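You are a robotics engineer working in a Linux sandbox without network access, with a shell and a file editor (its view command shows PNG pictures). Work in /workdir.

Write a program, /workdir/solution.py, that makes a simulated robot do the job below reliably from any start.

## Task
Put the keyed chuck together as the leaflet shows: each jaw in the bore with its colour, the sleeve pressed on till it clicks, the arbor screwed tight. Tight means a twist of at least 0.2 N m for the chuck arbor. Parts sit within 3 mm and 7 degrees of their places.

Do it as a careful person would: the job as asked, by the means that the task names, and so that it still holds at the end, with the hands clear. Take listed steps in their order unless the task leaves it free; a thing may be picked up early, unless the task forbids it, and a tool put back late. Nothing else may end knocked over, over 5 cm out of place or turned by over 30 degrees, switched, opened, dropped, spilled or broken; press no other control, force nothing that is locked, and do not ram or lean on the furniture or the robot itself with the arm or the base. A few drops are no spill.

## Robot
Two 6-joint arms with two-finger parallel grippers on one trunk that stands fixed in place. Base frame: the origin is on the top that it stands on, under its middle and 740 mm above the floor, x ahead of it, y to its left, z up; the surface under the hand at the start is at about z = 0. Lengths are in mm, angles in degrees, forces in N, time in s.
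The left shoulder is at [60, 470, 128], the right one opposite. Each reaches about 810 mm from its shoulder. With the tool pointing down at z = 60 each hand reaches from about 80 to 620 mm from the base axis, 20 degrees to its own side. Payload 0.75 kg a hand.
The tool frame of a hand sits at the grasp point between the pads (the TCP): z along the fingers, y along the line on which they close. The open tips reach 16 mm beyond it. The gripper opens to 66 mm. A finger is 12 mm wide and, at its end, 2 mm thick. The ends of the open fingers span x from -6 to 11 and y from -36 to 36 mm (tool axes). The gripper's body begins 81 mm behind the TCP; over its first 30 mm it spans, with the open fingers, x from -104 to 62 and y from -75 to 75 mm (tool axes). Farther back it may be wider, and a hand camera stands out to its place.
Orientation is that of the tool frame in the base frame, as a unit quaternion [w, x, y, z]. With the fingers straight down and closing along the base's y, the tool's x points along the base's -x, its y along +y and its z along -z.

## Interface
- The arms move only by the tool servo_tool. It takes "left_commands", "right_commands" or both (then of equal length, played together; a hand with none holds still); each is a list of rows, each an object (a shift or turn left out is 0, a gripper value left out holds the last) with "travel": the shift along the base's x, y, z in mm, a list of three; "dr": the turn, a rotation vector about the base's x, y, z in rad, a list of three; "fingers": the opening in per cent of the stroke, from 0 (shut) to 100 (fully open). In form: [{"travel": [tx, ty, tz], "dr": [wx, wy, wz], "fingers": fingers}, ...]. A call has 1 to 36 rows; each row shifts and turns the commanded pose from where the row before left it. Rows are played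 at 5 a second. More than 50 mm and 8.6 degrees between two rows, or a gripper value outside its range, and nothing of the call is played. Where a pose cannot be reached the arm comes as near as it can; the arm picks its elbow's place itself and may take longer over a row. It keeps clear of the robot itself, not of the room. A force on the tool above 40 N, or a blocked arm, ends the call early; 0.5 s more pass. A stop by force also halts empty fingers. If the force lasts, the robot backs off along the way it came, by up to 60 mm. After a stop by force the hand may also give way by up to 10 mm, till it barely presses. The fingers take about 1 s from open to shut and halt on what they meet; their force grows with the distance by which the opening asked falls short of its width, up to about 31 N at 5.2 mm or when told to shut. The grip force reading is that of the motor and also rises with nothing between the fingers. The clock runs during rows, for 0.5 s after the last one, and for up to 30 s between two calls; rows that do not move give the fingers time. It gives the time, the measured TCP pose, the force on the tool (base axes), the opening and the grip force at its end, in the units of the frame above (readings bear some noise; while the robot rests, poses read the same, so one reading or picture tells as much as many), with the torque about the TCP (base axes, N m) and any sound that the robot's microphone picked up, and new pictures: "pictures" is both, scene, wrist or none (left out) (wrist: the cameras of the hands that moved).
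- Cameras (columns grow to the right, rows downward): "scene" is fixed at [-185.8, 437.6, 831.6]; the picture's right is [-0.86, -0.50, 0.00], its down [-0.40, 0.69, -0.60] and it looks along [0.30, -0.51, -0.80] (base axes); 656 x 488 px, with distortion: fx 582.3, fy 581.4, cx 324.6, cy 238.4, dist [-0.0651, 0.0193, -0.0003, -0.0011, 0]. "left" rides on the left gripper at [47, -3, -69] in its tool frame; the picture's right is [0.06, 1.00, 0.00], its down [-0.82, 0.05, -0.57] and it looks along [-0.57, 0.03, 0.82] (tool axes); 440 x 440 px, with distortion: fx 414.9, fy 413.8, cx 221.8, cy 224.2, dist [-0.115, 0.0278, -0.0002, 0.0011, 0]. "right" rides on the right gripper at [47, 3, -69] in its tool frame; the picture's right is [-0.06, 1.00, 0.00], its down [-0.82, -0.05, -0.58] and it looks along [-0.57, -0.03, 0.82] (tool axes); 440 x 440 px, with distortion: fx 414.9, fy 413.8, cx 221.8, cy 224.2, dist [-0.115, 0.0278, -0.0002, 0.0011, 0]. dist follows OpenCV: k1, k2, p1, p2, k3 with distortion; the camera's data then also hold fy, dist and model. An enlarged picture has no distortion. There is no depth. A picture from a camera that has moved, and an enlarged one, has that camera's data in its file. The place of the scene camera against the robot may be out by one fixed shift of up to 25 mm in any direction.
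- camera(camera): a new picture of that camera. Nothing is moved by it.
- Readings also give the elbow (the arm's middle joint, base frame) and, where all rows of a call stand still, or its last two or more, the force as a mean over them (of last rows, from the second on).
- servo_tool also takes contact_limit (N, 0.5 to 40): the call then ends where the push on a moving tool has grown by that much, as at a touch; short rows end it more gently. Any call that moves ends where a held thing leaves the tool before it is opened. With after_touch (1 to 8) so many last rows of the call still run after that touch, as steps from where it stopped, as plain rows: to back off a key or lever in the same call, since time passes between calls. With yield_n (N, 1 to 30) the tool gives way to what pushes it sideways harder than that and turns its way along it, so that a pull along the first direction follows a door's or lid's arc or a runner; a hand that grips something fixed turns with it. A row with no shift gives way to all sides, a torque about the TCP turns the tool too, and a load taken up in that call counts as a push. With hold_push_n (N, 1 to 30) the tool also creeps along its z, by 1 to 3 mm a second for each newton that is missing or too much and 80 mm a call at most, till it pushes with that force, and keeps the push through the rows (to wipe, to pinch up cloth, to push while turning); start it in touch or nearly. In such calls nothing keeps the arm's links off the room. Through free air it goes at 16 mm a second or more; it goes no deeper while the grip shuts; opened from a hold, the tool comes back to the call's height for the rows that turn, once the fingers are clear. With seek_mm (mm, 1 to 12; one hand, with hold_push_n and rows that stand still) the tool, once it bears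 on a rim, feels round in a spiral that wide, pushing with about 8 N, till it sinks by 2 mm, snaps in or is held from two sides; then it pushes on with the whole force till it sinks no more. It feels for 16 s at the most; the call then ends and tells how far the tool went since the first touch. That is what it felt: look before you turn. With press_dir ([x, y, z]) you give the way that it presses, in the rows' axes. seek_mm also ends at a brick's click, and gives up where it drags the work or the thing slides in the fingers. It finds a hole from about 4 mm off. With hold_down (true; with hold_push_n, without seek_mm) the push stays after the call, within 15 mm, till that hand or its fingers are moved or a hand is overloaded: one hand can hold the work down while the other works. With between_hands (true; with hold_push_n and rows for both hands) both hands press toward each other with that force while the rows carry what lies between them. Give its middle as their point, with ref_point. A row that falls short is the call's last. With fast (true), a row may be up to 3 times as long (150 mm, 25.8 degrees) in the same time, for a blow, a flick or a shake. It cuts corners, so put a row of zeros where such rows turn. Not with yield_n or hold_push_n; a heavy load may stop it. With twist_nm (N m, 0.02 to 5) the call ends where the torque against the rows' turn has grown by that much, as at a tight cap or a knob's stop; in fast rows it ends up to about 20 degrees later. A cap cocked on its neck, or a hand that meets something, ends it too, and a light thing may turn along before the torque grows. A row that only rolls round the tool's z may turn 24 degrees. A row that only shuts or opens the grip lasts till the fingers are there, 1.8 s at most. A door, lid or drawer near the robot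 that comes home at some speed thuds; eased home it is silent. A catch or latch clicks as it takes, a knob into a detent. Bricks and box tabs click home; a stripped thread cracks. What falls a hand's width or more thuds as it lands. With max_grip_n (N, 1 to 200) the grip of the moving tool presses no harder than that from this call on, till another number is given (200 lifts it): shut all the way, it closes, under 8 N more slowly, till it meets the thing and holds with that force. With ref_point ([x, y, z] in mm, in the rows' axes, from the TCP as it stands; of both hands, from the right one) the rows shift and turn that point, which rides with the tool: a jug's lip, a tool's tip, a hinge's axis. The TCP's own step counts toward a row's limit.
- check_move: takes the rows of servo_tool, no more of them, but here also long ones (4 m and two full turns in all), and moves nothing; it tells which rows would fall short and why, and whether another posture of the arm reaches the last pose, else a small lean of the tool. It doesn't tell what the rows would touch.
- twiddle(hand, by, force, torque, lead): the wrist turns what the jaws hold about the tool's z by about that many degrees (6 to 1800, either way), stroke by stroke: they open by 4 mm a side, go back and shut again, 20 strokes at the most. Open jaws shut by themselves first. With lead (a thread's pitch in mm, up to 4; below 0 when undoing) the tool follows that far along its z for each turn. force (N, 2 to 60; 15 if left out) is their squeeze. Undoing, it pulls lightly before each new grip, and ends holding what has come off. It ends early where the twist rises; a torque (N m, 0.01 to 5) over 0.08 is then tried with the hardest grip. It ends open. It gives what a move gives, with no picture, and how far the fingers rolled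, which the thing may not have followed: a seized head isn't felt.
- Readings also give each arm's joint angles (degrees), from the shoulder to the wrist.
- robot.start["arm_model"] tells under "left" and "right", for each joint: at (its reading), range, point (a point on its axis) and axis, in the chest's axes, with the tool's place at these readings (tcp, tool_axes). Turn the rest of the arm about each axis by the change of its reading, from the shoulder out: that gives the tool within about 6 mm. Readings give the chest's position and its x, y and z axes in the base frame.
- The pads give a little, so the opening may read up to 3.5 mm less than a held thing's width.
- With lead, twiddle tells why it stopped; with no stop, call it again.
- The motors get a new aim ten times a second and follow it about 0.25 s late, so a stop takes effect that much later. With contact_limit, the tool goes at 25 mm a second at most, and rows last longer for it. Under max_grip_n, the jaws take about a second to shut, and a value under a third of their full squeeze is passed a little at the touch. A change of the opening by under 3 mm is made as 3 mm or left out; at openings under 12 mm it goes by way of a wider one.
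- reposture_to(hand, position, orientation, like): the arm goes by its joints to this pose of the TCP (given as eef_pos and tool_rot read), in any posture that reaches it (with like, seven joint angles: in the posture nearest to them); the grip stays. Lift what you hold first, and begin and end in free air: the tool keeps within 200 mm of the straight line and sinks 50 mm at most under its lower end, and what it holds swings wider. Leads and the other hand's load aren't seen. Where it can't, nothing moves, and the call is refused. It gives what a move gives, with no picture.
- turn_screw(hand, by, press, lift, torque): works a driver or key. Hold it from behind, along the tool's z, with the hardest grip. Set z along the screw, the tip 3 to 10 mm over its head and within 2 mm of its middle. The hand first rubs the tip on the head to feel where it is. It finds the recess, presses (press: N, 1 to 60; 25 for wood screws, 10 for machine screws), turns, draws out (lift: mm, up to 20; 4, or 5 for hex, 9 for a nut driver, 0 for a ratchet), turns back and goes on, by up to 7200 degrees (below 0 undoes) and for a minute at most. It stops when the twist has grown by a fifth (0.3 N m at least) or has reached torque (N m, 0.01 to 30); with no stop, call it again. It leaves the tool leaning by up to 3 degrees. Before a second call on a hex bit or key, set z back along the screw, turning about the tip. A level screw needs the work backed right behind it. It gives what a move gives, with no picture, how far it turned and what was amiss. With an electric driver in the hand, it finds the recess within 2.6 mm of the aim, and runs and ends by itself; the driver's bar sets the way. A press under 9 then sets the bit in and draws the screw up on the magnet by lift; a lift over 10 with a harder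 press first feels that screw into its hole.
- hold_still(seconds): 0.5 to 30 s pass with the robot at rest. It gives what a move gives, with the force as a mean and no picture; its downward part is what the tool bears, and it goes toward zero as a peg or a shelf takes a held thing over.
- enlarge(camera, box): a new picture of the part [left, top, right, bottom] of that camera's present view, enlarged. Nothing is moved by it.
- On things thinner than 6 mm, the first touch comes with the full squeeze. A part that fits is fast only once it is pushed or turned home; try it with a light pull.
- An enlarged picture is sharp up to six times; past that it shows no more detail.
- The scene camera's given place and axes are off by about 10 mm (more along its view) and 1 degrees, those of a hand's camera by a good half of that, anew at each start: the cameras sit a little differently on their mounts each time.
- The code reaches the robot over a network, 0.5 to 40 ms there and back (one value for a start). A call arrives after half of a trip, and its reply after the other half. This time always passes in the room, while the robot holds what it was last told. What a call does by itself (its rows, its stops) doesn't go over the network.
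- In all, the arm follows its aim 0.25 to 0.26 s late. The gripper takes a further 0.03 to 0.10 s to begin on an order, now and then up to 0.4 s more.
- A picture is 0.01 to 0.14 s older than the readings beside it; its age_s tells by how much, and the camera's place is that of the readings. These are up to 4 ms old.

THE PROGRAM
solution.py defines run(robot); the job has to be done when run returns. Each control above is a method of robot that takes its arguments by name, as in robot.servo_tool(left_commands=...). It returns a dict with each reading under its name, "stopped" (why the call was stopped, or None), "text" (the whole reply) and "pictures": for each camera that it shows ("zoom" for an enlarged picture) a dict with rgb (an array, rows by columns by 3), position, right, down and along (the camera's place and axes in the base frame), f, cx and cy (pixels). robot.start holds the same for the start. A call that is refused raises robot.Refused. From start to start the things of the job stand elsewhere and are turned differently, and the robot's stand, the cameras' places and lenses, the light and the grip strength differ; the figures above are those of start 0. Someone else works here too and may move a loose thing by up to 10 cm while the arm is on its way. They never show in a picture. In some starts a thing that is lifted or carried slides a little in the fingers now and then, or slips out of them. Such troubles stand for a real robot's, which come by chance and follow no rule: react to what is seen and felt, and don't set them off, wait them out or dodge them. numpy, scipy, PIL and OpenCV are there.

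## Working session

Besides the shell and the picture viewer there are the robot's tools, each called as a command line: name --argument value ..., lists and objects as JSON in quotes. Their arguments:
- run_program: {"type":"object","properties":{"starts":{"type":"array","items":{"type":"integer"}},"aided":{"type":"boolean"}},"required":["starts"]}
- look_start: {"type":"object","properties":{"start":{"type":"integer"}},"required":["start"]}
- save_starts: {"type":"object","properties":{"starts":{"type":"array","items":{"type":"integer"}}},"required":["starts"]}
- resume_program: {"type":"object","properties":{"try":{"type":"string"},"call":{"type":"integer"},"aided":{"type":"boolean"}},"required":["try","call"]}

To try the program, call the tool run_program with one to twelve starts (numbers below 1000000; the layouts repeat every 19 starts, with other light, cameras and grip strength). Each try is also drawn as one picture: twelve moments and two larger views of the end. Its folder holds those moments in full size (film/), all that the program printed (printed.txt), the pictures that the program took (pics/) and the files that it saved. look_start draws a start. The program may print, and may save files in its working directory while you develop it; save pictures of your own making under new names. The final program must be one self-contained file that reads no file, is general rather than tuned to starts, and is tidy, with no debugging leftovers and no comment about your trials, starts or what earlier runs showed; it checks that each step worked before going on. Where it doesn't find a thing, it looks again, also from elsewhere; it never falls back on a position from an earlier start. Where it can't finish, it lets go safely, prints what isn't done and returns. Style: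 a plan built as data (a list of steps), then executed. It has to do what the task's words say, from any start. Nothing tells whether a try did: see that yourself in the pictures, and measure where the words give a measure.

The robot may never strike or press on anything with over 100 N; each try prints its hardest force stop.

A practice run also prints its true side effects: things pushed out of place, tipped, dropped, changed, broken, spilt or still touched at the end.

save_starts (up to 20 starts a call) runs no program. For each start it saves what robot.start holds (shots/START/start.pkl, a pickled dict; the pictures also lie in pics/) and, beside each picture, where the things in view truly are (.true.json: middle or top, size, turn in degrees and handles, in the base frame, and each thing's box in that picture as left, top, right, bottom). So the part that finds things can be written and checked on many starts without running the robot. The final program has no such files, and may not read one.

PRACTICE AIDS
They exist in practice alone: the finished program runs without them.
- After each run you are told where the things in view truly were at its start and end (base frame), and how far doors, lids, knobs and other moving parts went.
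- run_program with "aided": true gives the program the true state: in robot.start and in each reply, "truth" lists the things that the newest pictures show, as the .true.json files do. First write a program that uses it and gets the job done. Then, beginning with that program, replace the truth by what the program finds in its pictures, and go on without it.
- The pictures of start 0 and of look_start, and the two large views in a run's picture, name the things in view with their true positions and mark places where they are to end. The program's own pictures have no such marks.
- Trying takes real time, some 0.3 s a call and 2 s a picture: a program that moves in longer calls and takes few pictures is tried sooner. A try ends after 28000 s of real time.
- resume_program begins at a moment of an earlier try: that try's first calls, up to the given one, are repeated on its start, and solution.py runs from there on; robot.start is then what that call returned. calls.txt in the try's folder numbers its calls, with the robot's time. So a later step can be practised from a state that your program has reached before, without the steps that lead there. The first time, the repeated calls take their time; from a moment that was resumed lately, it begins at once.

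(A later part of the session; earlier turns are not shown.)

```bash
cd /workdir; cat > solution.py <<'E'
import numpy as np, os, sys, time, re
from scipy.spatial.transform import Rotation as Rot
def Rq(q): return Rot.from_quat([q[1],q[2],q[3],q[0]]).as_matrix()
DOWN=np.diag([-1.,1,-1])
def Rz(a): return Rot.from_euler('z',a,degrees=True).as_matrix()
def run(robot):
    s=robot.start
    f=open('out.txt','w')
    cmd={h:(np.array(s[h+'_eef_pos']),Rq(s[h+'_tool_rot'])) for h in('left','right')}
    def go(h,p,R,step=30,pics='none',hold=2,tag=''):
        p0,R0=cmd[h]; d=np.array(p,float)-p0; w=Rot.from_matrix(R@R0.T).as_rotvec()
        n=int(max(1,np.ceil(np.linalg.norm(d)/step),np.ceil(np.degrees(np.linalg.norm(w))/8)))
        rows=[{'travel':list(d/n),'dr':list(w/n)}]*n+[{'travel':[0,0,0]}]*hold
        print(h,p,'CHECK',robot.check_move(**{h+'_commands':rows})['text'][-230:],file=f)
        r=robot.servo_tool(**{h+'_commands':rows},pictures=pics)
        print('   ->',r[h+'_eef_pos'],r[h+'_joint angles'],r['stopped'],[l[:200] for l in r['text'].split('\n') if not re.match('(left_|right_|chest|clock|right joints|left joints)',l)],file=f)
        cmd[h]=(np.array(p,float),R); return r
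    for h,sg in(('right',-1),('left',1)):
        go(h,[200,sg*200,200],DOWN)
        go(h,[100,sg*200,200],DOWN,pics='scene')
        go(h,[200,sg*200,200],DOWN)
        try:
            r=robot.reposture_to(hand=h,position=[40,sg*200,200],orientation=[0,0,1,0])
            print('repost',r[h+'_eef_pos'],r[h+'_joint angles'],file=f)
            cmd[h]=(np.array([40,sg*200,200.]),DOWN)
            go(h,[100,sg*200,200],DOWN)
        except robot.Refused as e: print('refused',e,file=f)
E
```

```text
(no output)
```

run_program --starts '[17]'

```text
start 17: the program ran to its end; ended at 12 s after 14 calls; force stops 0; side effects: none; picture: runs/006_start17/film.png
truly, at the start (base frame, mm): chuck body on its stand middle [139.0, -25.0, 50.0], turned -43.0 degrees; red chuck jaw middle [128.0, 236.0, 36.0], turned -96.0 degrees; yellow chuck jaw middle [123.0, 181.0, 36.0], turned -96.0 degrees; blue chuck jaw middle [117.0, 127.0, 36.0], turned -96.0 degrees; split nut half middle [-4.0, 255.0, 14.0], turned -151.0 degrees; split nut half middle [173.0, 292.0, 5.0], turned -102.0 degrees; back ring middle [75.0, -302.0, 20.0], turned -76.0 degrees; knurled sleeve middle [106.0, -207.0, 28.0], turned 134.0 degrees; chuck arbor middle [151.0, -358.0, 13.0], turned -14.0 degrees; chuck leaflet middle [356.0, -93.0, 133.0], turned -95.0 degrees; sleeve board middle [102.0, -245.0, 13.0], turned -76.0 degrees
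truly, at the end (base frame, mm): chuck body on its stand middle [139.0, -25.0, 50.0], turned -43.0 degrees; red chuck jaw middle [128.0, 236.0, 36.0], turned -96.0 degrees; yellow chuck jaw middle [123.0, 181.0, 36.0], turned -96.0 degrees; blue chuck jaw middle [117.0, 127.0, 36.0], turned -96.0 degrees; split nut half middle [-4.0, 255.0, 14.0], turned -151.0 degrees; split nut half middle [173.0, 292.0, 5.0], turned -102.0 degrees; back ring middle [75.0, -302.0, 20.0], turned -76.0 degrees; knurled sleeve middle [106.0, -207.0, 28.0], turned 134.0 degrees; chuck arbor middle [151.0, -358.0, 13.0], turned -14.0 degrees; chuck leaflet middle [356.0, -93.0, 133.0], turned -95.0 degrees; sleeve board middle [102.0, -245.0, 13.0], turned -76.0 degrees; jaw board middle [78.0, 186.0, 16.0], turned -96.0 degrees
```

```bash
cd /workdir; cat $(ls -d runs/* | tail -1)/out.txt
```

```text
right [200, -200, 200] CHECK every row is in reach
   -> [197.1, -201.1, 203.3] [63.0, -10.6, 0.0, 106.5, 0.0, 84.1, 62.9] None []
right [100, -200, 200] CHECK d fall short: row 3, 4 (row 3: the arm would meet the robot's body; short by 3.0 mm and 0.0 degrees; no clear posture reaches the last pose from here; it does with the tool turned by [-11.0, 11.0, 0.0] degrees about the base axes)
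   -> [125.6, -199.6, 200.3] [76.5, -14.7, 0.0, 111.1, -0.2, 84.0, 76.8] None ["right hand out of reach, approached as far as the arm can: row 4 (row 4: the arm would meet the robot's body; short by 25.0 mm and 0.0 degrees)"]
right [200, -200, 200] CHECK every row is in reach
   -> [222.4, -201.6, 198.6] [59.0, -8.0, 0.0, 104.8, -0.2, 83.6, 59.2] None []
refused it found no way there; nothing moved
left [200, 200, 200] CHECK every row is in reach
   -> [198.5, 205.2, 199.6] [62.7, -10.6, 0.0, 107.2, -0.4, 84.2, 62.7] None []
left [100, 200, 200] CHECK uld fall short: row 4 (row 4: the arm would meet the robot's body; short by 25.0 mm and 0.0 degrees; no clear posture reaches the last pose from here; it does with the tool turned by [-11.0, 11.0, 0.0] degrees about the base axes)
   -> [127.8, 199.6, 199.7] [76.3, -14.3, 0.0, 110.8, -0.6, 84.2, 76.5] None ["left hand out of reach, approached as far as the arm can: row 4 (row 4: the arm would meet the robot's body; short by 25.0 mm and 0.0 degrees)"]
left [200, 200, 200] CHECK every row is in reach
   -> [225.4, 202.7, 201.7] [58.7, -8.0, 0.0, 104.1, -0.7, 84.3, 58.7] None []
refused it found no way there; nothing moved
```

```bash
cd /workdir; cat > solution.py <<'E'
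import numpy as np, os, sys, time, re
from scipy.spatial.transform import Rotation as Rot
def Rq(q): return Rot.from_quat([q[1],q[2],q[3],q[0]]).as_matrix()
def run(robot):
    s=robot.start
    f=open('out.txt','w')
    for h,sg in(('right',-1),('left',1)):
        p0=np.array(s[h+'_eef_pos'])
        for p in ([0,sg*200,100],[75,sg*27,60],[100,sg*100,100],[130,0,100],[-100,sg*250,100],[-150,sg*470,200],[130,sg*250,400],[100,sg*100,500]):
            a=np.array([250,p[1],p[2]])
            t=robot.check_move(**{h+'_commands':[{'travel':list(a-p0)},{'travel':list(p-a)}]})['text']
            print(h,p,t[25:],file=f)
E
```

```text
(no output)
```

run_program --starts '[0,3]'

```text
start 0: the program ran to its end; ended at 1 s after 16 calls; force stops 0; side effects: none; picture: runs/007_start0/film.png
truly, at the start (base frame, mm): chuck body on its stand middle [135.0, 22.0, 50.0], turned 128.0 degrees; red chuck jaw middle [205.0, 283.0, 36.0], turned -95.0 degrees; yellow chuck jaw middle [200.0, 228.0, 36.0], turned -95.0 degrees; blue chuck jaw middle [194.0, 173.0, 36.0], turned -95.0 degrees; split nut half middle [52.0, 167.0, 14.0], turned 13.0 degrees; split nut half middle [223.0, 325.0, 11.0], turned 131.0 degrees; back ring middle [87.0, -223.0, 20.0], turned -89.0 degrees; knurled sleeve middle [47.0, -125.0, 28.0], turned -100.0 degrees; chuck arbor middle [184.0, -288.0, 16.0], turned -89.0 degrees; chuck leaflet middle [388.0, 28.0, 133.0], turned -94.0 degrees; jaw board middle [155.0, 232.0, 16.0], turned -95.0 degrees; sleeve board middle [126.0, -175.0, 13.0], turned -89.0 degrees
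truly, at the end (base frame, mm): chuck body on its stand middle [135.0, 22.0, 50.0], turned 128.0 degrees; red chuck jaw middle [205.0, 283.0, 36.0], turned -95.0 degrees; yellow chuck jaw middle [200.0, 228.0, 36.0], turned -95.0 degrees; blue chuck jaw middle [194.0, 173.0, 36.0], turned -95.0 degrees; split nut half middle [52.0, 167.0, 14.0], turned 13.0 degrees; split nut half middle [223.0, 325.0, 11.0], turned 131.0 degrees; back ring middle [87.0, -223.0, 20.0], turned -89.0 degrees; knurled sleeve middle [47.0, -125.0, 28.0], turned -100.0 degrees; chuck arbor middle [184.0, -288.0, 16.0], turned -89.0 degrees; chuck leaflet middle [388.0, 28.0, 133.0], turned -94.0 degrees; jaw board middle [155.0, 232.0, 16.0], turned -95.0 degrees; sleeve board middle [126.0, -175.0, 13.0], turned -89.0 degrees

start 3: the program ran to its end; ended at 0 s after 16 calls; force stops 0; side effects: none; picture: runs/007_start3/film.png
truly, at the start (base frame, mm): chuck body on its stand middle [129.0, 21.0, 50.0], turned 116.0 degrees; red chuck jaw middle [169.0, 286.0, 36.0], turned -106.0 degrees; yellow chuck jaw middle [154.0, 233.0, 36.0], turned -106.0 degrees; blue chuck jaw middle [139.0, 180.0, 36.0], turned -106.0 degrees; split nut half middle [38.0, 264.0, 14.0], turned -25.0 degrees; split nut half middle [99.0, 194.0, 14.0], turned -30.0 degrees; back ring middle [77.0, -243.0, 20.0], turned -102.0 degrees; knurled sleeve middle [69.0, -167.0, 28.0], turned 163.0 degrees; chuck arbor middle [74.0, -325.0, 12.0], turned -131.0 degrees; chuck leaflet middle [367.0, 51.0, 133.0], turned -95.0 degrees; sleeve board middle [126.0, -204.0, 13.0], turned -102.0 degrees; jaw board middle [111.0, 246.0, 16.0], turned -106.0 degrees
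truly, at the end (base frame, mm): chuck body on its stand middle [129.0, 21.0, 50.0], turned 116.0 degrees; red chuck jaw middle [169.0, 286.0, 36.0], turned -106.0 degrees; yellow chuck jaw middle [154.0, 233.0, 36.0], turned -106.0 degrees; blue chuck jaw middle [139.0, 180.0, 36.0], turned -106.0 degrees; split nut half middle [38.0, 264.0, 14.0], turned -25.0 degrees; split nut half middle [99.0, 194.0, 14.0], turned -30.0 degrees; back ring middle [77.0, -243.0, 20.0], turned -102.0 degrees; knurled sleeve middle [69.0, -167.0, 28.0], turned 163.0 degrees; chuck arbor middle [74.0, -325.0, 12.0], turned -131.0 degrees; chuck leaflet middle [367.0, 51.0, 133.0], turned -95.0 degrees; sleeve board middle [126.0, -204.0, 13.0], turned -102.0 degrees; jaw board middle [111.0, 246.0, 16.0], turned -106.0 degrees
```

```bash
cd /workdir; for d in $(ls -d runs/* | tail -2); do cut -c1-230 $d/out.txt | sed "s/the arm would meet the robot's body/BODY/; s/no clear posture reaches the last pose from here/NOPOST/"; echo; done
```

```text
right [0, -200, 100] rt: row 2 (row 2: BODY; short by 124.0 mm and 0.0 degrees; NOPOST)
right [75, -27, 60] rt: row 2 (row 2: BODY; short by 90.0 mm and 0.0 degrees; NOPOST; it does with the tool turned by [0.0, 30.0, 0.0] degrees about the base
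right [100, -100, 100] rt: row 2 (row 2: BODY; short by 47.0 mm and 0.0 degrees; NOPOST; it does with the tool turned by [0.0, 15.0, 0.0] degrees about the b
right [130, 0, 100] rt: row 2 (row 2: BODY; short by 41.0 mm and 0.0 degrees; NOPOST; it does with the tool turned by [0.0, 15.0, 0.0] degrees about the base
right [-100, -250, 100] rt: row 2 (row 2: BODY; short by 212.0 mm and 0.0 degrees; NOPOST)
right [-150, -470, 200] rt: row 2 (row 2: the arm can't take that pose from this posture; short by 213.0 mm and 0.0 degrees; NOPOST)
right [130, -250, 400] 
right [100, -100, 500] rt: row 1, 2 (row 1: joint 5 at its end (1 is at the shoulder); short by 147.0 mm and 0.0 degrees; NOPOST)
left [0, 200, 100] t: row 2 (row 2: BODY; short by 124.0 mm and 0.0 degrees; NOPOST)
left [75, 27, 60] t: row 2 (row 2: BODY; short by 90.0 mm and 0.0 degrees; NOPOST; it does with the tool turned by [0.0, 30.0, 0.0] degrees about the base ax
left [100, 100, 100] t: row 2 (row 2: BODY; short by 47.0 mm and 0.0 degrees; NOPOST; it does with the tool turned by [0.0, 15.0, 0.0] degrees about the base
left [130, 0, 100] t: row 2 (row 2: BODY; short by 41.0 mm and 0.0 degrees; NOPOST; it does with the tool turned by [-11.0, 11.0, 0.0] degrees about the base
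left [-100, 250, 100] t: row 2 (row 2: BODY; short by 213.0 mm and 0.0 degrees; NOPOST)
left [-150, 470, 200] t: row 2 (row 2: joint 5 at its end (1 is at the shoulder); short by 166.0 mm and 0.0 degrees; NOPOST)
left [130, 250, 400] 
left [100, 100, 500] t: row 1, 2 (row 1: joint 5 at its end (1 is at the shoulder); short by 157.0 mm and 0.0 degrees; NOPOST)

right [0, -200, 100] rt: row 2 (row 2: BODY; short by 124.0 mm and 0.0 degrees; NOPOST)
right [75, -27, 60] rt: row 2 (row 2: BODY; short by 90.0 mm and 0.0 degrees; NOPOST; it does with the tool turned by [0.0, 30.0, 0.0] degrees about the base
right [100, -100, 100] rt: row 2 (row 2: BODY; short by 48.0 mm and 0.0 degrees; NOPOST; it does with the tool turned by [0.0, 15.0, 0.0] degrees about the b
right [130, 0, 100] rt: row 2 (row 2: BODY; short by 41.0 mm and 0.0 degrees; NOPOST; it does with the tool turned by [0.0, 15.0, 0.0] degrees about the base
right [-100, -250, 100] rt: row 2 (row 2: BODY; short by 213.0 mm and 0.0 degrees; NOPOST)
right [-150, -470, 200] rt: row 2 (row 2: joint 5 at its end (1 is at the shoulder); short by 165.0 mm and 0.0 degrees; NOPOST)
right [130, -250, 400] 
right [100, -100, 500] rt: row 1, 2 (row 1: joint 5 at its end (1 is at the shoulder); short by 146.0 mm and 0.0 degrees; NOPOST)
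left [0, 200, 100] t: row 2 (row 2: BODY; short by 124.0 mm and 0.0 degrees; NOPOST)
left [75, 27, 60] t: row 2 (row 2: BODY; short by 90.0 mm and 0.0 degrees; NOPOST; it does with the tool turned by [0.0, 30.0, 0.0] degrees about the base ax
left [100, 100, 100] t: row 2 (row 2: BODY; short by 47.0 mm and 0.0 degrees; NOPOST; it does with the tool turned by [0.0, 15.0, 0.0] degrees about the base
left [130, 0, 100] t: row 2 (row 2: BODY; short by 42.0 mm and 0.0 degrees; NOPOST; it does with the tool turned by [-11.0, 11.0, 0.0] degrees about the base
left [-100, 250, 100] t: row 2 (row 2: BODY; short by 213.0 mm and 0.0 degrees; NOPOST)
left [-150, 470, 200] t: row 2 (row 2: joint 5 at its end (1 is at the shoulder); short by 166.0 mm and 0.0 degrees; NOPOST)
left [130, 250, 400] 
left [100, 100, 500] t: row 1, 2 (row 1: joint 5 at its end (1 is at the shoulder); short by 163.0 mm and 0.0 degrees; NOPOST)
```

```bash
cd /workdir
cat > dev.py <<'E'
import numpy as np, re, pickle
from PIL import Image
from scipy.spatial.transform import Rotation as Rot
def Rq(q): return Rot.from_quat([q[1],q[2],q[3],q[0]]).as_matrix()
DOWN=np.diag([-1.,1,-1])
def Rx(a): return Rot.from_euler('x',a,degrees=True).as_matrix()
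def Ry(a): return Rot.from_euler('y',a,degrees=True).as_matrix()
def Rz(a): return Rot.from_euler('z',a,degrees=True).as_matrix()
def ori(yaw=0,tilt=0,az=0):
    "tool down with yaw, then wrist leaned by tilt toward azimuth az"
    return Rz(az)@Ry(tilt)@Rz(-az)@Rz(yaw)@DOWN
CAMP=np.array([47,0,-69.]); CAMA=np.array([-0.57,0,0.82])
class Dev:
    def __init__(s,robot):
        s.robot=robot; s.r=robot.start; s.f=open('out.txt','w')
        s.cmd={h:(np.array(s.r[h+'_eef_pos']),Rq(s.r[h+'_tool_rot'])) for h in('left','right')}
        s.shots=[]
    def log(s,*a): print(*a,file=s.f,flush=True)
    def pose(s,h): return np.array(s.r[h+'_eef_pos']),Rq(s.r[h+'_tool_rot'])
    def extra(s): return [l[:200] for l in s.r['text'].split('\n') if not re.match('(left_|right_|chest|clock|right joints|left joints)',l)]
    def show(s,h,tag=''):
        r=s.r;p,R=s.pose(h)
        e=np.degrees(Rot.from_matrix(R@s.cmd[h][1].T).as_rotvec())
        s.log(tag,'t',r['clock'],'p',p,'err',np.round(p-s.cmd[h][0],1),np.round(e,1),'F',r[h+'_contact_force'],'w',r[h+'_width'],r[h+'_grip_force'],'q1',r[h+'_joint angles'][0],r['stopped'] or '',s.extra() or '')
    def go(s,h,p,R=None,step=30,pics='none',hold=1,tag='',fingers=None,**kw):
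        p0,R0=s.cmd[h]; R=R0 if R is None else R
        d=np.array(p,float)-p0; w=Rot.from_matrix(R@R0.T).as_rotvec()
        n=int(max(1,np.ceil(np.linalg.norm(d)/step),np.ceil(np.degrees(np.linalg.norm(w))/8)))
        rows=[{'travel':list(d/n),'dr':list(w/n)} for i in range(n)]+[{'travel':[0,0,0]} for i in range(hold)]
        if fingers is not None: rows[0]['fingers']=fingers
        s.r=s.robot.servo_tool(**{h+'_commands':rows},pictures=pics,**kw)
        s.cmd[h]=(np.array(p,float),R); s.show(h,tag)
        if s.r['stopped'] or 'out of reach' in s.r['text']: s.cmd[h]=s.pose(h)
        return s.r
    def grip(s,h,f,**kw):
        s.r=s.robot.servo_tool(**{h+'_commands':[{'fingers':f}]},pictures='none',**kw); s.show(h,f'grip{f}')
    def look(s,h,target,R,dist):
        "put the camera at dist from target"
        return np.array(target)-R@(CAMP+CAMA*dist)
    def snap(s,cam,name,box=None):
        r=s.robot.camera(camera=cam) if box is None else s.robot.enlarge(camera=cam,box=box)
        p=r['pictures'][cam if box is None else 'zoom']
        Image.fromarray(p['rgb']).save(name+'.png')
        pickle.dump({'pic':p,'r':{k:v for k,v in s.r.items() if k!='pictures'},'truth':r.get('truth'),'cam':cam},open(name+'.pkl','wb'))
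        return p
    def truth(s,name):
        return [t for t in s.robot.start['truth'] if name in t['name']]
E
cat > solution.py <<'E'
import sys; sys.path.insert(0,'/workdir')
from dev import *
def run(robot):
    d=Dev(robot); h='right'
    c=np.array(d.truth('body')[0]['centre']); c[2]=60
    d.go(h,[250,-120,260],ori())
    for i,(yaw,tilt,az,dist) in enumerate([(0,35,0,230),(0,0,0,230),(60,15,0,230),(120,25,0,230),(180,25,0,230),(90,20,-60,230)]):
        R=ori(yaw,tilt,az); p=d.look(h,c,R,dist)
        d.go(h,p,R,hold=3)
        d.snap(h,f'b{i}'); d.snap(h,f'b{i}z',[145,130,295,280])
    d.go(h,[250,-120,260],ori(0,0))
    L=d.truth('leaflet')[0]; Rl=Rz(L['yaw']+90); lc=np.array(L['centre'])
    R=Rl@Ry(-18)@DOWN
    for i,y in enumerate((-100,0,100)):
        d.go(h,d.look(h,lc+Rl@[0,y,0],R,220),R,hold=3)
        d.snap(h,f'l{i}')
        for j,b in enumerate(([110,0,330,220],[110,220,330,440])): d.snap(h,f'l{i}z{j}',b)
E
```

```text
(no output)
```

run_program --starts '[17]' --aided true

```text
start 17: the program ran to its end; ended at 29 s after 32 calls; force stops 0; side effects: none; picture: runs/008_start17/film.png
truly, at the start (base frame, mm): chuck body on its stand middle [139.0, -25.0, 50.0], turned -43.0 degrees; red chuck jaw middle [128.0, 236.0, 36.0], turned -96.0 degrees; yellow chuck jaw middle [123.0, 181.0, 36.0], turned -96.0 degrees; blue chuck jaw middle [117.0, 127.0, 36.0], turned -96.0 degrees; split nut half middle [-4.0, 255.0, 14.0], turned -151.0 degrees; split nut half middle [173.0, 292.0, 5.0], turned -102.0 degrees; back ring middle [75.0, -302.0, 20.0], turned -76.0 degrees; knurled sleeve middle [106.0, -207.0, 28.0], turned 134.0 degrees; chuck arbor middle [151.0, -358.0, 13.0], turned -14.0 degrees; chuck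 leaflet middle [356.0, -93.0, 133.0], turned -95.0 degrees; sleeve board middle [102.0, -245.0, 13.0], turned -76.0 degrees
truly, at the end (base frame, mm): chuck body on its stand middle [139.0, -25.0, 50.0], turned -43.0 degrees; red chuck jaw middle [128.0, 236.0, 36.0], turned -96.0 degrees; yellow chuck jaw middle [123.0, 181.0, 36.0], turned -96.0 degrees; blue chuck jaw middle [117.0, 127.0, 36.0], turned -96.0 degrees; split nut half middle [-4.0, 255.0, 14.0], turned -151.0 degrees; split nut half middle [173.0, 292.0, 5.0], turned -102.0 degrees; back ring middle [75.0, -302.0, 20.0], turned -76.0 degrees; knurled sleeve middle [106.0, -207.0, 28.0], turned 134.0 degrees; chuck arbor middle [151.0, -358.0, 13.0], turned -14.0 degrees; chuck leaflet middle [356.0, -93.0, 133.0], turned -95.0 degrees; jaw board middle [78.0, 186.0, 16.0], turned -96.0 degrees; sleeve board middle [102.0, -245.0, 13.0], turned -76.0 degrees
```

```bash
cd /workdir; cat > mont.py <<'E'
import sys,glob
from PIL import Image
out,cols=sys.argv[1],int(sys.argv[2]); fs=sys.argv[3:]
ims=[Image.open(f).convert('RGB') for f in fs]
w=max(i.width for i in ims);h=max(i.height for i in ims)
W=Image.new('RGB',(w*cols,h*((len(ims)+cols-1)//cols)))
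for i,m in enumerate(ims): W.paste(m,((i%cols)*w,(i//cols)*h))
W.save(out)
E
D=$(ls -d runs/* | tail -1); cat $D/out.txt; python3 mont.py tmp/a.png 4 $D/b?.png $D/b?z.png;  python3 mont.py tmp/b.png 3 $D/l?.png $D/l?z0.png $D/l?z1.png
```

```text
 t 2.2 p [ 245.1 -123.3  259.9] err [-4.9 -3.3 -0.1] [-0.8  0.1 -0.1] F [-5.8, -10.5, -6.5] w 66.0 0.1 q1 62.0  
 t 4.5 p [137.  -29.2 204.5] err [-1.7 -4.2 -1.7] [-0.6 -0.4 -0.4] F [-6.2, -14.7, -5.0] w 66.0 0.1 q1 66.7  
 t 5.9 p [100.2 -25.4 185.6] err [45.3 -0.4  6. ] [-1.2 19.6 -0.5] F [4.3, 18.0, 3.4] w 66.0 0.0 q1 76.6  ["right hand out of reach, approached as far as the arm can: row 3 (row 3: the arm would meet the robot's body; short by 14.0 mm and 6.0 degrees)"]
 t 9.0 p [130.1 -97.6 190.1] err [0.8 0.2 3.7] [-0.1  1.8  0. ] F [5.4, 12.8, 3.4] w 66.0 0.1 q1 71.1  
 t 12.0 p [ 227.9 -102.   156.7] err [ 0.2 -4.2  6.1] [-1.2  2.   0.4] F [-7.3, -10.4, -2.4] w 66.0 0.0 q1 55.2  
 t 15.0 p [266.  -28.2 138.9] err [ 0.2 -3.2  6. ] [-2.1  1.   0.7] F [-11.2, -17.9, -4.7] w 66.0 0.0 q1 56.9  
 t 18.8 p [ 158.7 -141.9  153.7] err [ 1.4 -1.2  6.2] [-0.3  2.   1.2] F [5.2, 8.8, 1.2] w 66.0 0.1 q1 62.5  
 t 22.3 p [ 248.8 -121.4  267.8] err [-1.2 -1.4  7.8] [0.9 0.1 0.7] F [-5.7, -11.9, -8.4] w 66.0 0.0 q1 61.3  
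 t 24.0 p [ 238.7 -183.5  222.7] err [-0.  -0.4  8. ] [0.3 0.  1. ] F [3.3, 9.0, 2.7] w 66.0 0.0 q1 67.9  
 t 26.4 p [246.  -85.9 221.5] err [-1.4 -2.4  6.8] [0.5 0.  1.1] F [-3.3, -11.9, -5.9] w 66.0 0.1 q1 72.2  
 t 28.8 p [257.3  13.8 220. ] err [ 1.2 -2.3  5.3] [0.4 0.  1. ] F [-6.7, -21.2, -9.0] w 66.0 0.1 q1 74.5  
```

View /workdir/tmp/a.png

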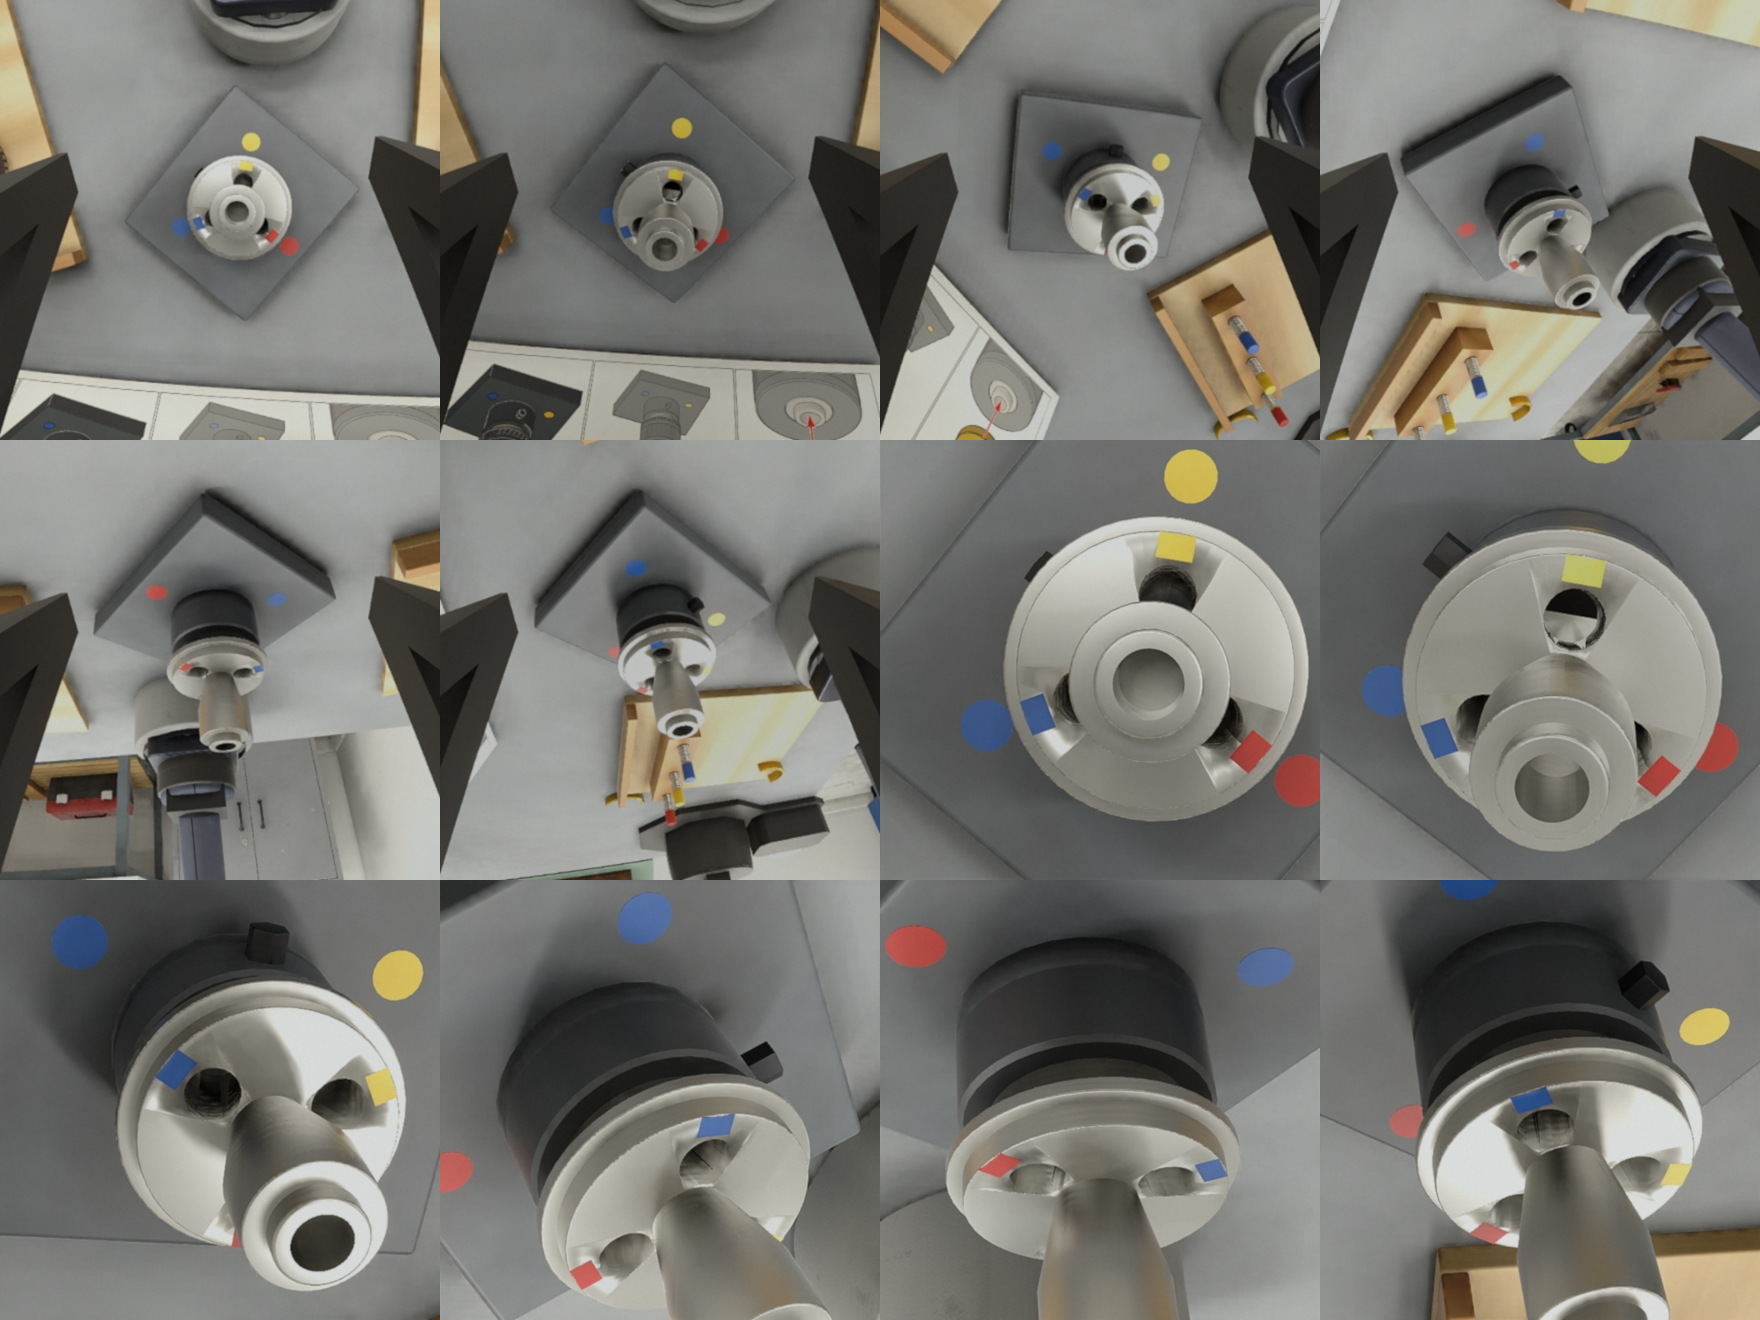

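View /workdir/tmp/b.png

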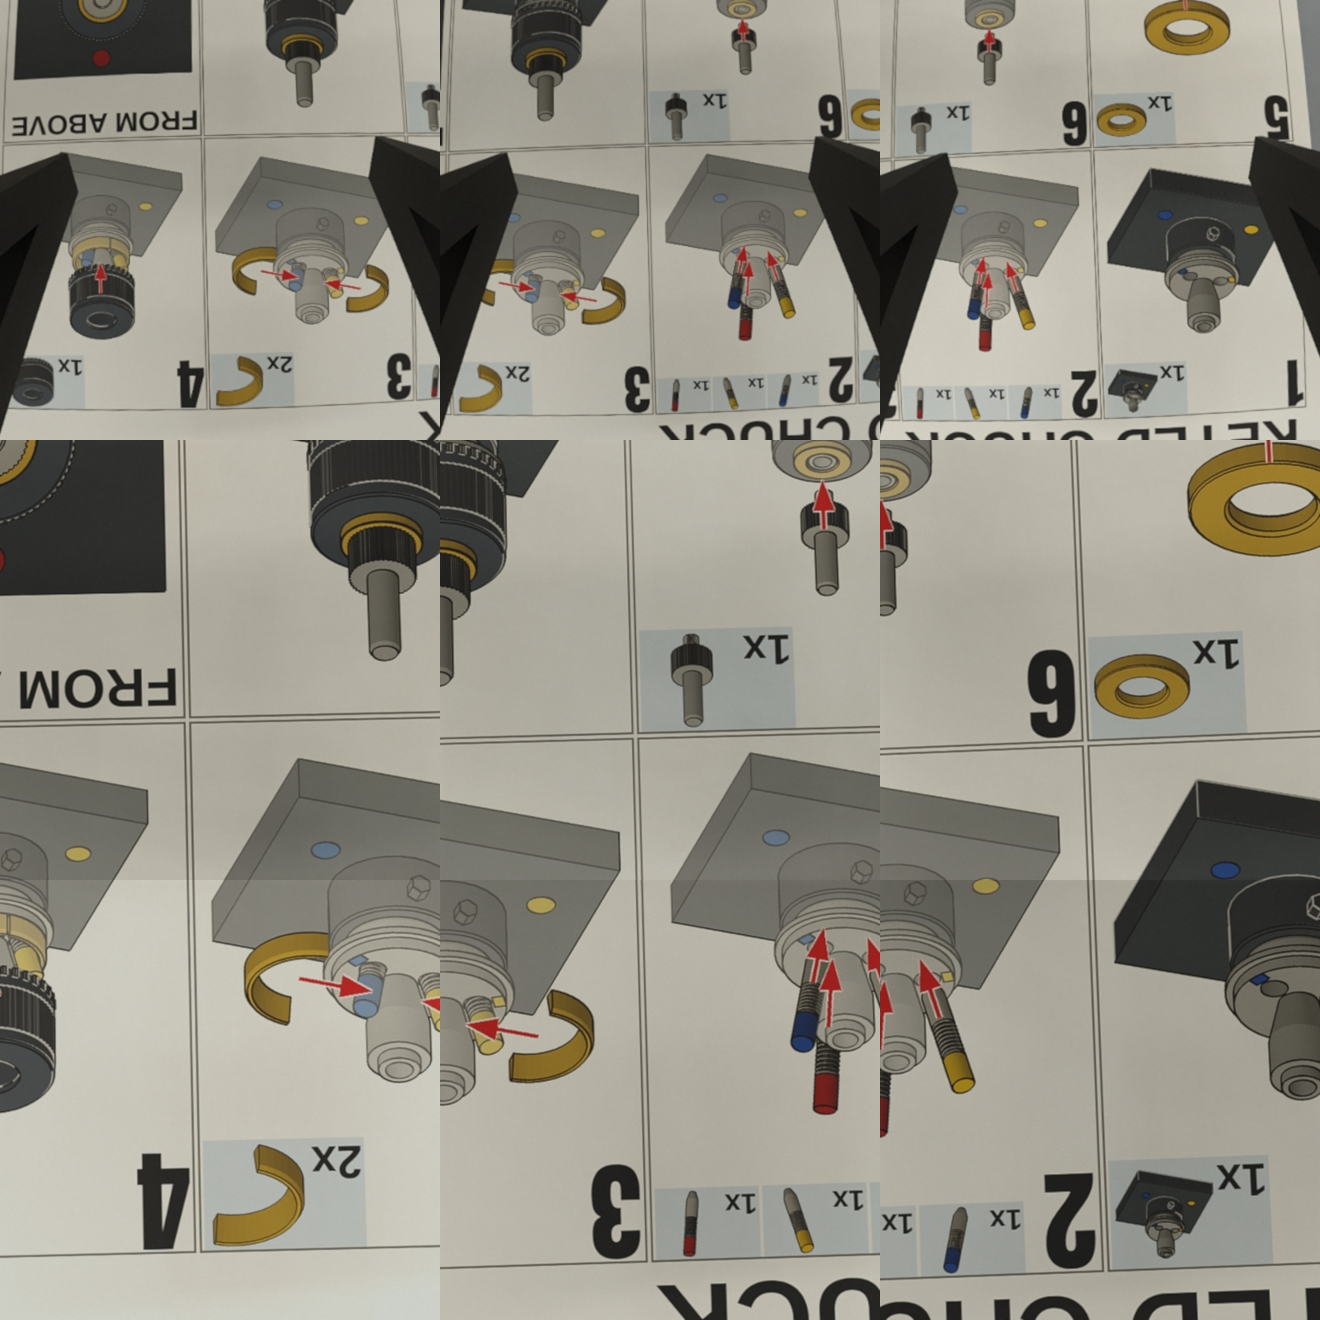

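```bash
cd /workdir; cat > geo1.py <<'E'
import pickle,numpy as np,cv2
from scipy.optimize import least_squares
from scipy.spatial.transform import Rotation as Rot
D='runs/008_start17/'
def load(n): return pickle.load(open(D+n+'.pkl','rb'))
def cam(p): return np.array([p['right'],p['down'],p['along']]).T,np.array(p['position'])
def proj(p,X):
    x=X[:,:2]/X[:,2:]
    if 'dist' in p:
        k1,k2,p1,p2,_=p['dist'];r2=(x**2).sum(1,keepdims=True);a,b=x[:,:1],x[:,1:]
        x=x*(1+k1*r2+k2*r2**2)+np.hstack([2*p1*a*b+p2*(r2+2*a*a),p1*(r2+2*b*b)+2*p2*a*b])
    return x*[p['f'],p.get('fy',p['f'])]+[p['cx'],p['cy']]
if __name__=='__main__':
  for i in range(6):
    for z in ('','z'):
        p=load(f'b{i}{z}')['pic']
        if z: print({k:v for k,v in p.items() if k in('f','fy','cx','cy')})
        hsv=cv2.cvtColor(p['rgb'],cv2.COLOR_RGB2HSV)
        H,S,V=[hsv[...,k].astype(int) for k in range(3)]
        out=[]
        for c,m in (('r',((H<8)|(H>170))&(S>80)),('y',(H>22)&(H<36)&(S>80)),('b',(H>100)&(H<120)&(S>80))):
            n,lab,st,ce=cv2.connectedComponentsWithStats((m&(V>50)).astype(np.uint8))
            out+=[(c,np.round(ce[k],1).tolist(),int(st[k,4])) for k in range(1,n) if st[k,4]>(150 if z else 40) and (z or abs(ce[k]-220).max()<110)]
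        print(i,z,out)
E
python3 geo1.py
```

```text
0  [('r', [271.4, 235.6], 121), ('r', [288.7, 245.7], 279), ('y', [250.7, 141.7], 274), ('y', [245.9, 166.2], 118), ('b', [198.0, 223.0], 83), ('b', [180.5, 226.7], 250)]
{'f': 1202.9, 'cx': 225.3, 'cy': 276.6}
0 z [('r', [370.3, 311.0], 972), ('r', [418.4, 340.2], 2023), ('y', [310.4, 36.0], 2351), ('y', [295.7, 107.0], 1036), ('b', [157.1, 274.1], 855), ('b', [106.2, 285.0], 2094)]
1  [('r', [281.8, 235.8], 172), ('r', [261.0, 244.6], 121), ('y', [241.4, 127.7], 369), ('y', [235.3, 174.9], 170), ('b', [166.4, 215.5], 217), ('b', [185.3, 231.7], 91)]
{'f': 1202.9, 'cx': 225.3, 'cy': 276.6}
1 z [('r', [398.9, 309.5], 1342), ('r', [338.6, 335.7], 936), ('y', [281.6, 9.3], 1003), ('y', [263.3, 131.3], 1109), ('b', [63.9, 250.4], 1765), ('b', [118.9, 298.0], 861)]
2  [('y', [280.3, 161.6], 217), ('y', [274.4, 200.3], 64), ('b', [171.5, 150.3], 293), ('b', [204.5, 194.1], 89)]
{'f': 1202.9, 'cx': 225.3, 'cy': 276.6}
2 z [('y', [397.3, 94.8], 2007), ('y', [380.6, 206.8], 771), ('b', [79.3, 61.6], 2417), ('b', [175.9, 189.7], 853)]
3  [('r', [146.3, 229.2], 190), ('r', [194.0, 264.4], 53), ('b', [214.2, 142.2], 241), ('b', [238.4, 213.4], 54)]
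{'f': 1202.9, 'cx': 225.3, 'cy': 276.6}
3 z [('r', [13.7, 290.3], 1080), ('r', [145.6, 394.6], 518), ('b', [204.3, 37.8], 2144), ('b', [275.3, 245.6], 591)]
4  [('r', [156.5, 151.9], 246), ('r', [185.4, 226.7], 64), ('b', [276.3, 158.7], 168)]
{'f': 1202.9, 'cx': 225.3, 'cy': 276.6}
4 z [('r', [35.3, 65.7], 2034), ('r', [120.0, 285.2], 545), ('b', [385.1, 86.6], 1603), ('b', [330.8, 289.9], 410)]
5  [('r', [173.9, 211.5], 73), ('b', [195.6, 127.9], 292), ('b', [216.9, 204.6], 76)]
{'f': 1202.9, 'cx': 225.3, 'cy': 276.6}
5 z [('r', [87.0, 240.4], 832), ('r', [168.0, 353.0], 421), ('y', [384.0, 145.9], 1421), ('y', [355.3, 294.0], 441), ('b', [147.9, 8.4], 957), ('b', [211.6, 220.3], 655)]
```

```bash
cd /workdir; python3 -c "
from PIL import Image
D='runs/008_start17/'
a=Image.open(D+'l0z0.png');b=Image.open(D+'l0z1.png')
W=Image.new('RGB',(1500,700))
W.paste(Image.open(D+'l0.png').crop((20,140,200,360)).rotate(180).resize((573,700),Image.LANCZOS),(0,0))
W.paste(Image.open('runs/003_start17/z_d.png').crop((220,180,400,400)).resize((573,700),Image.LANCZOS),(600,0))
W.save('tmp/a.png')"
```

```text
(no output)
```

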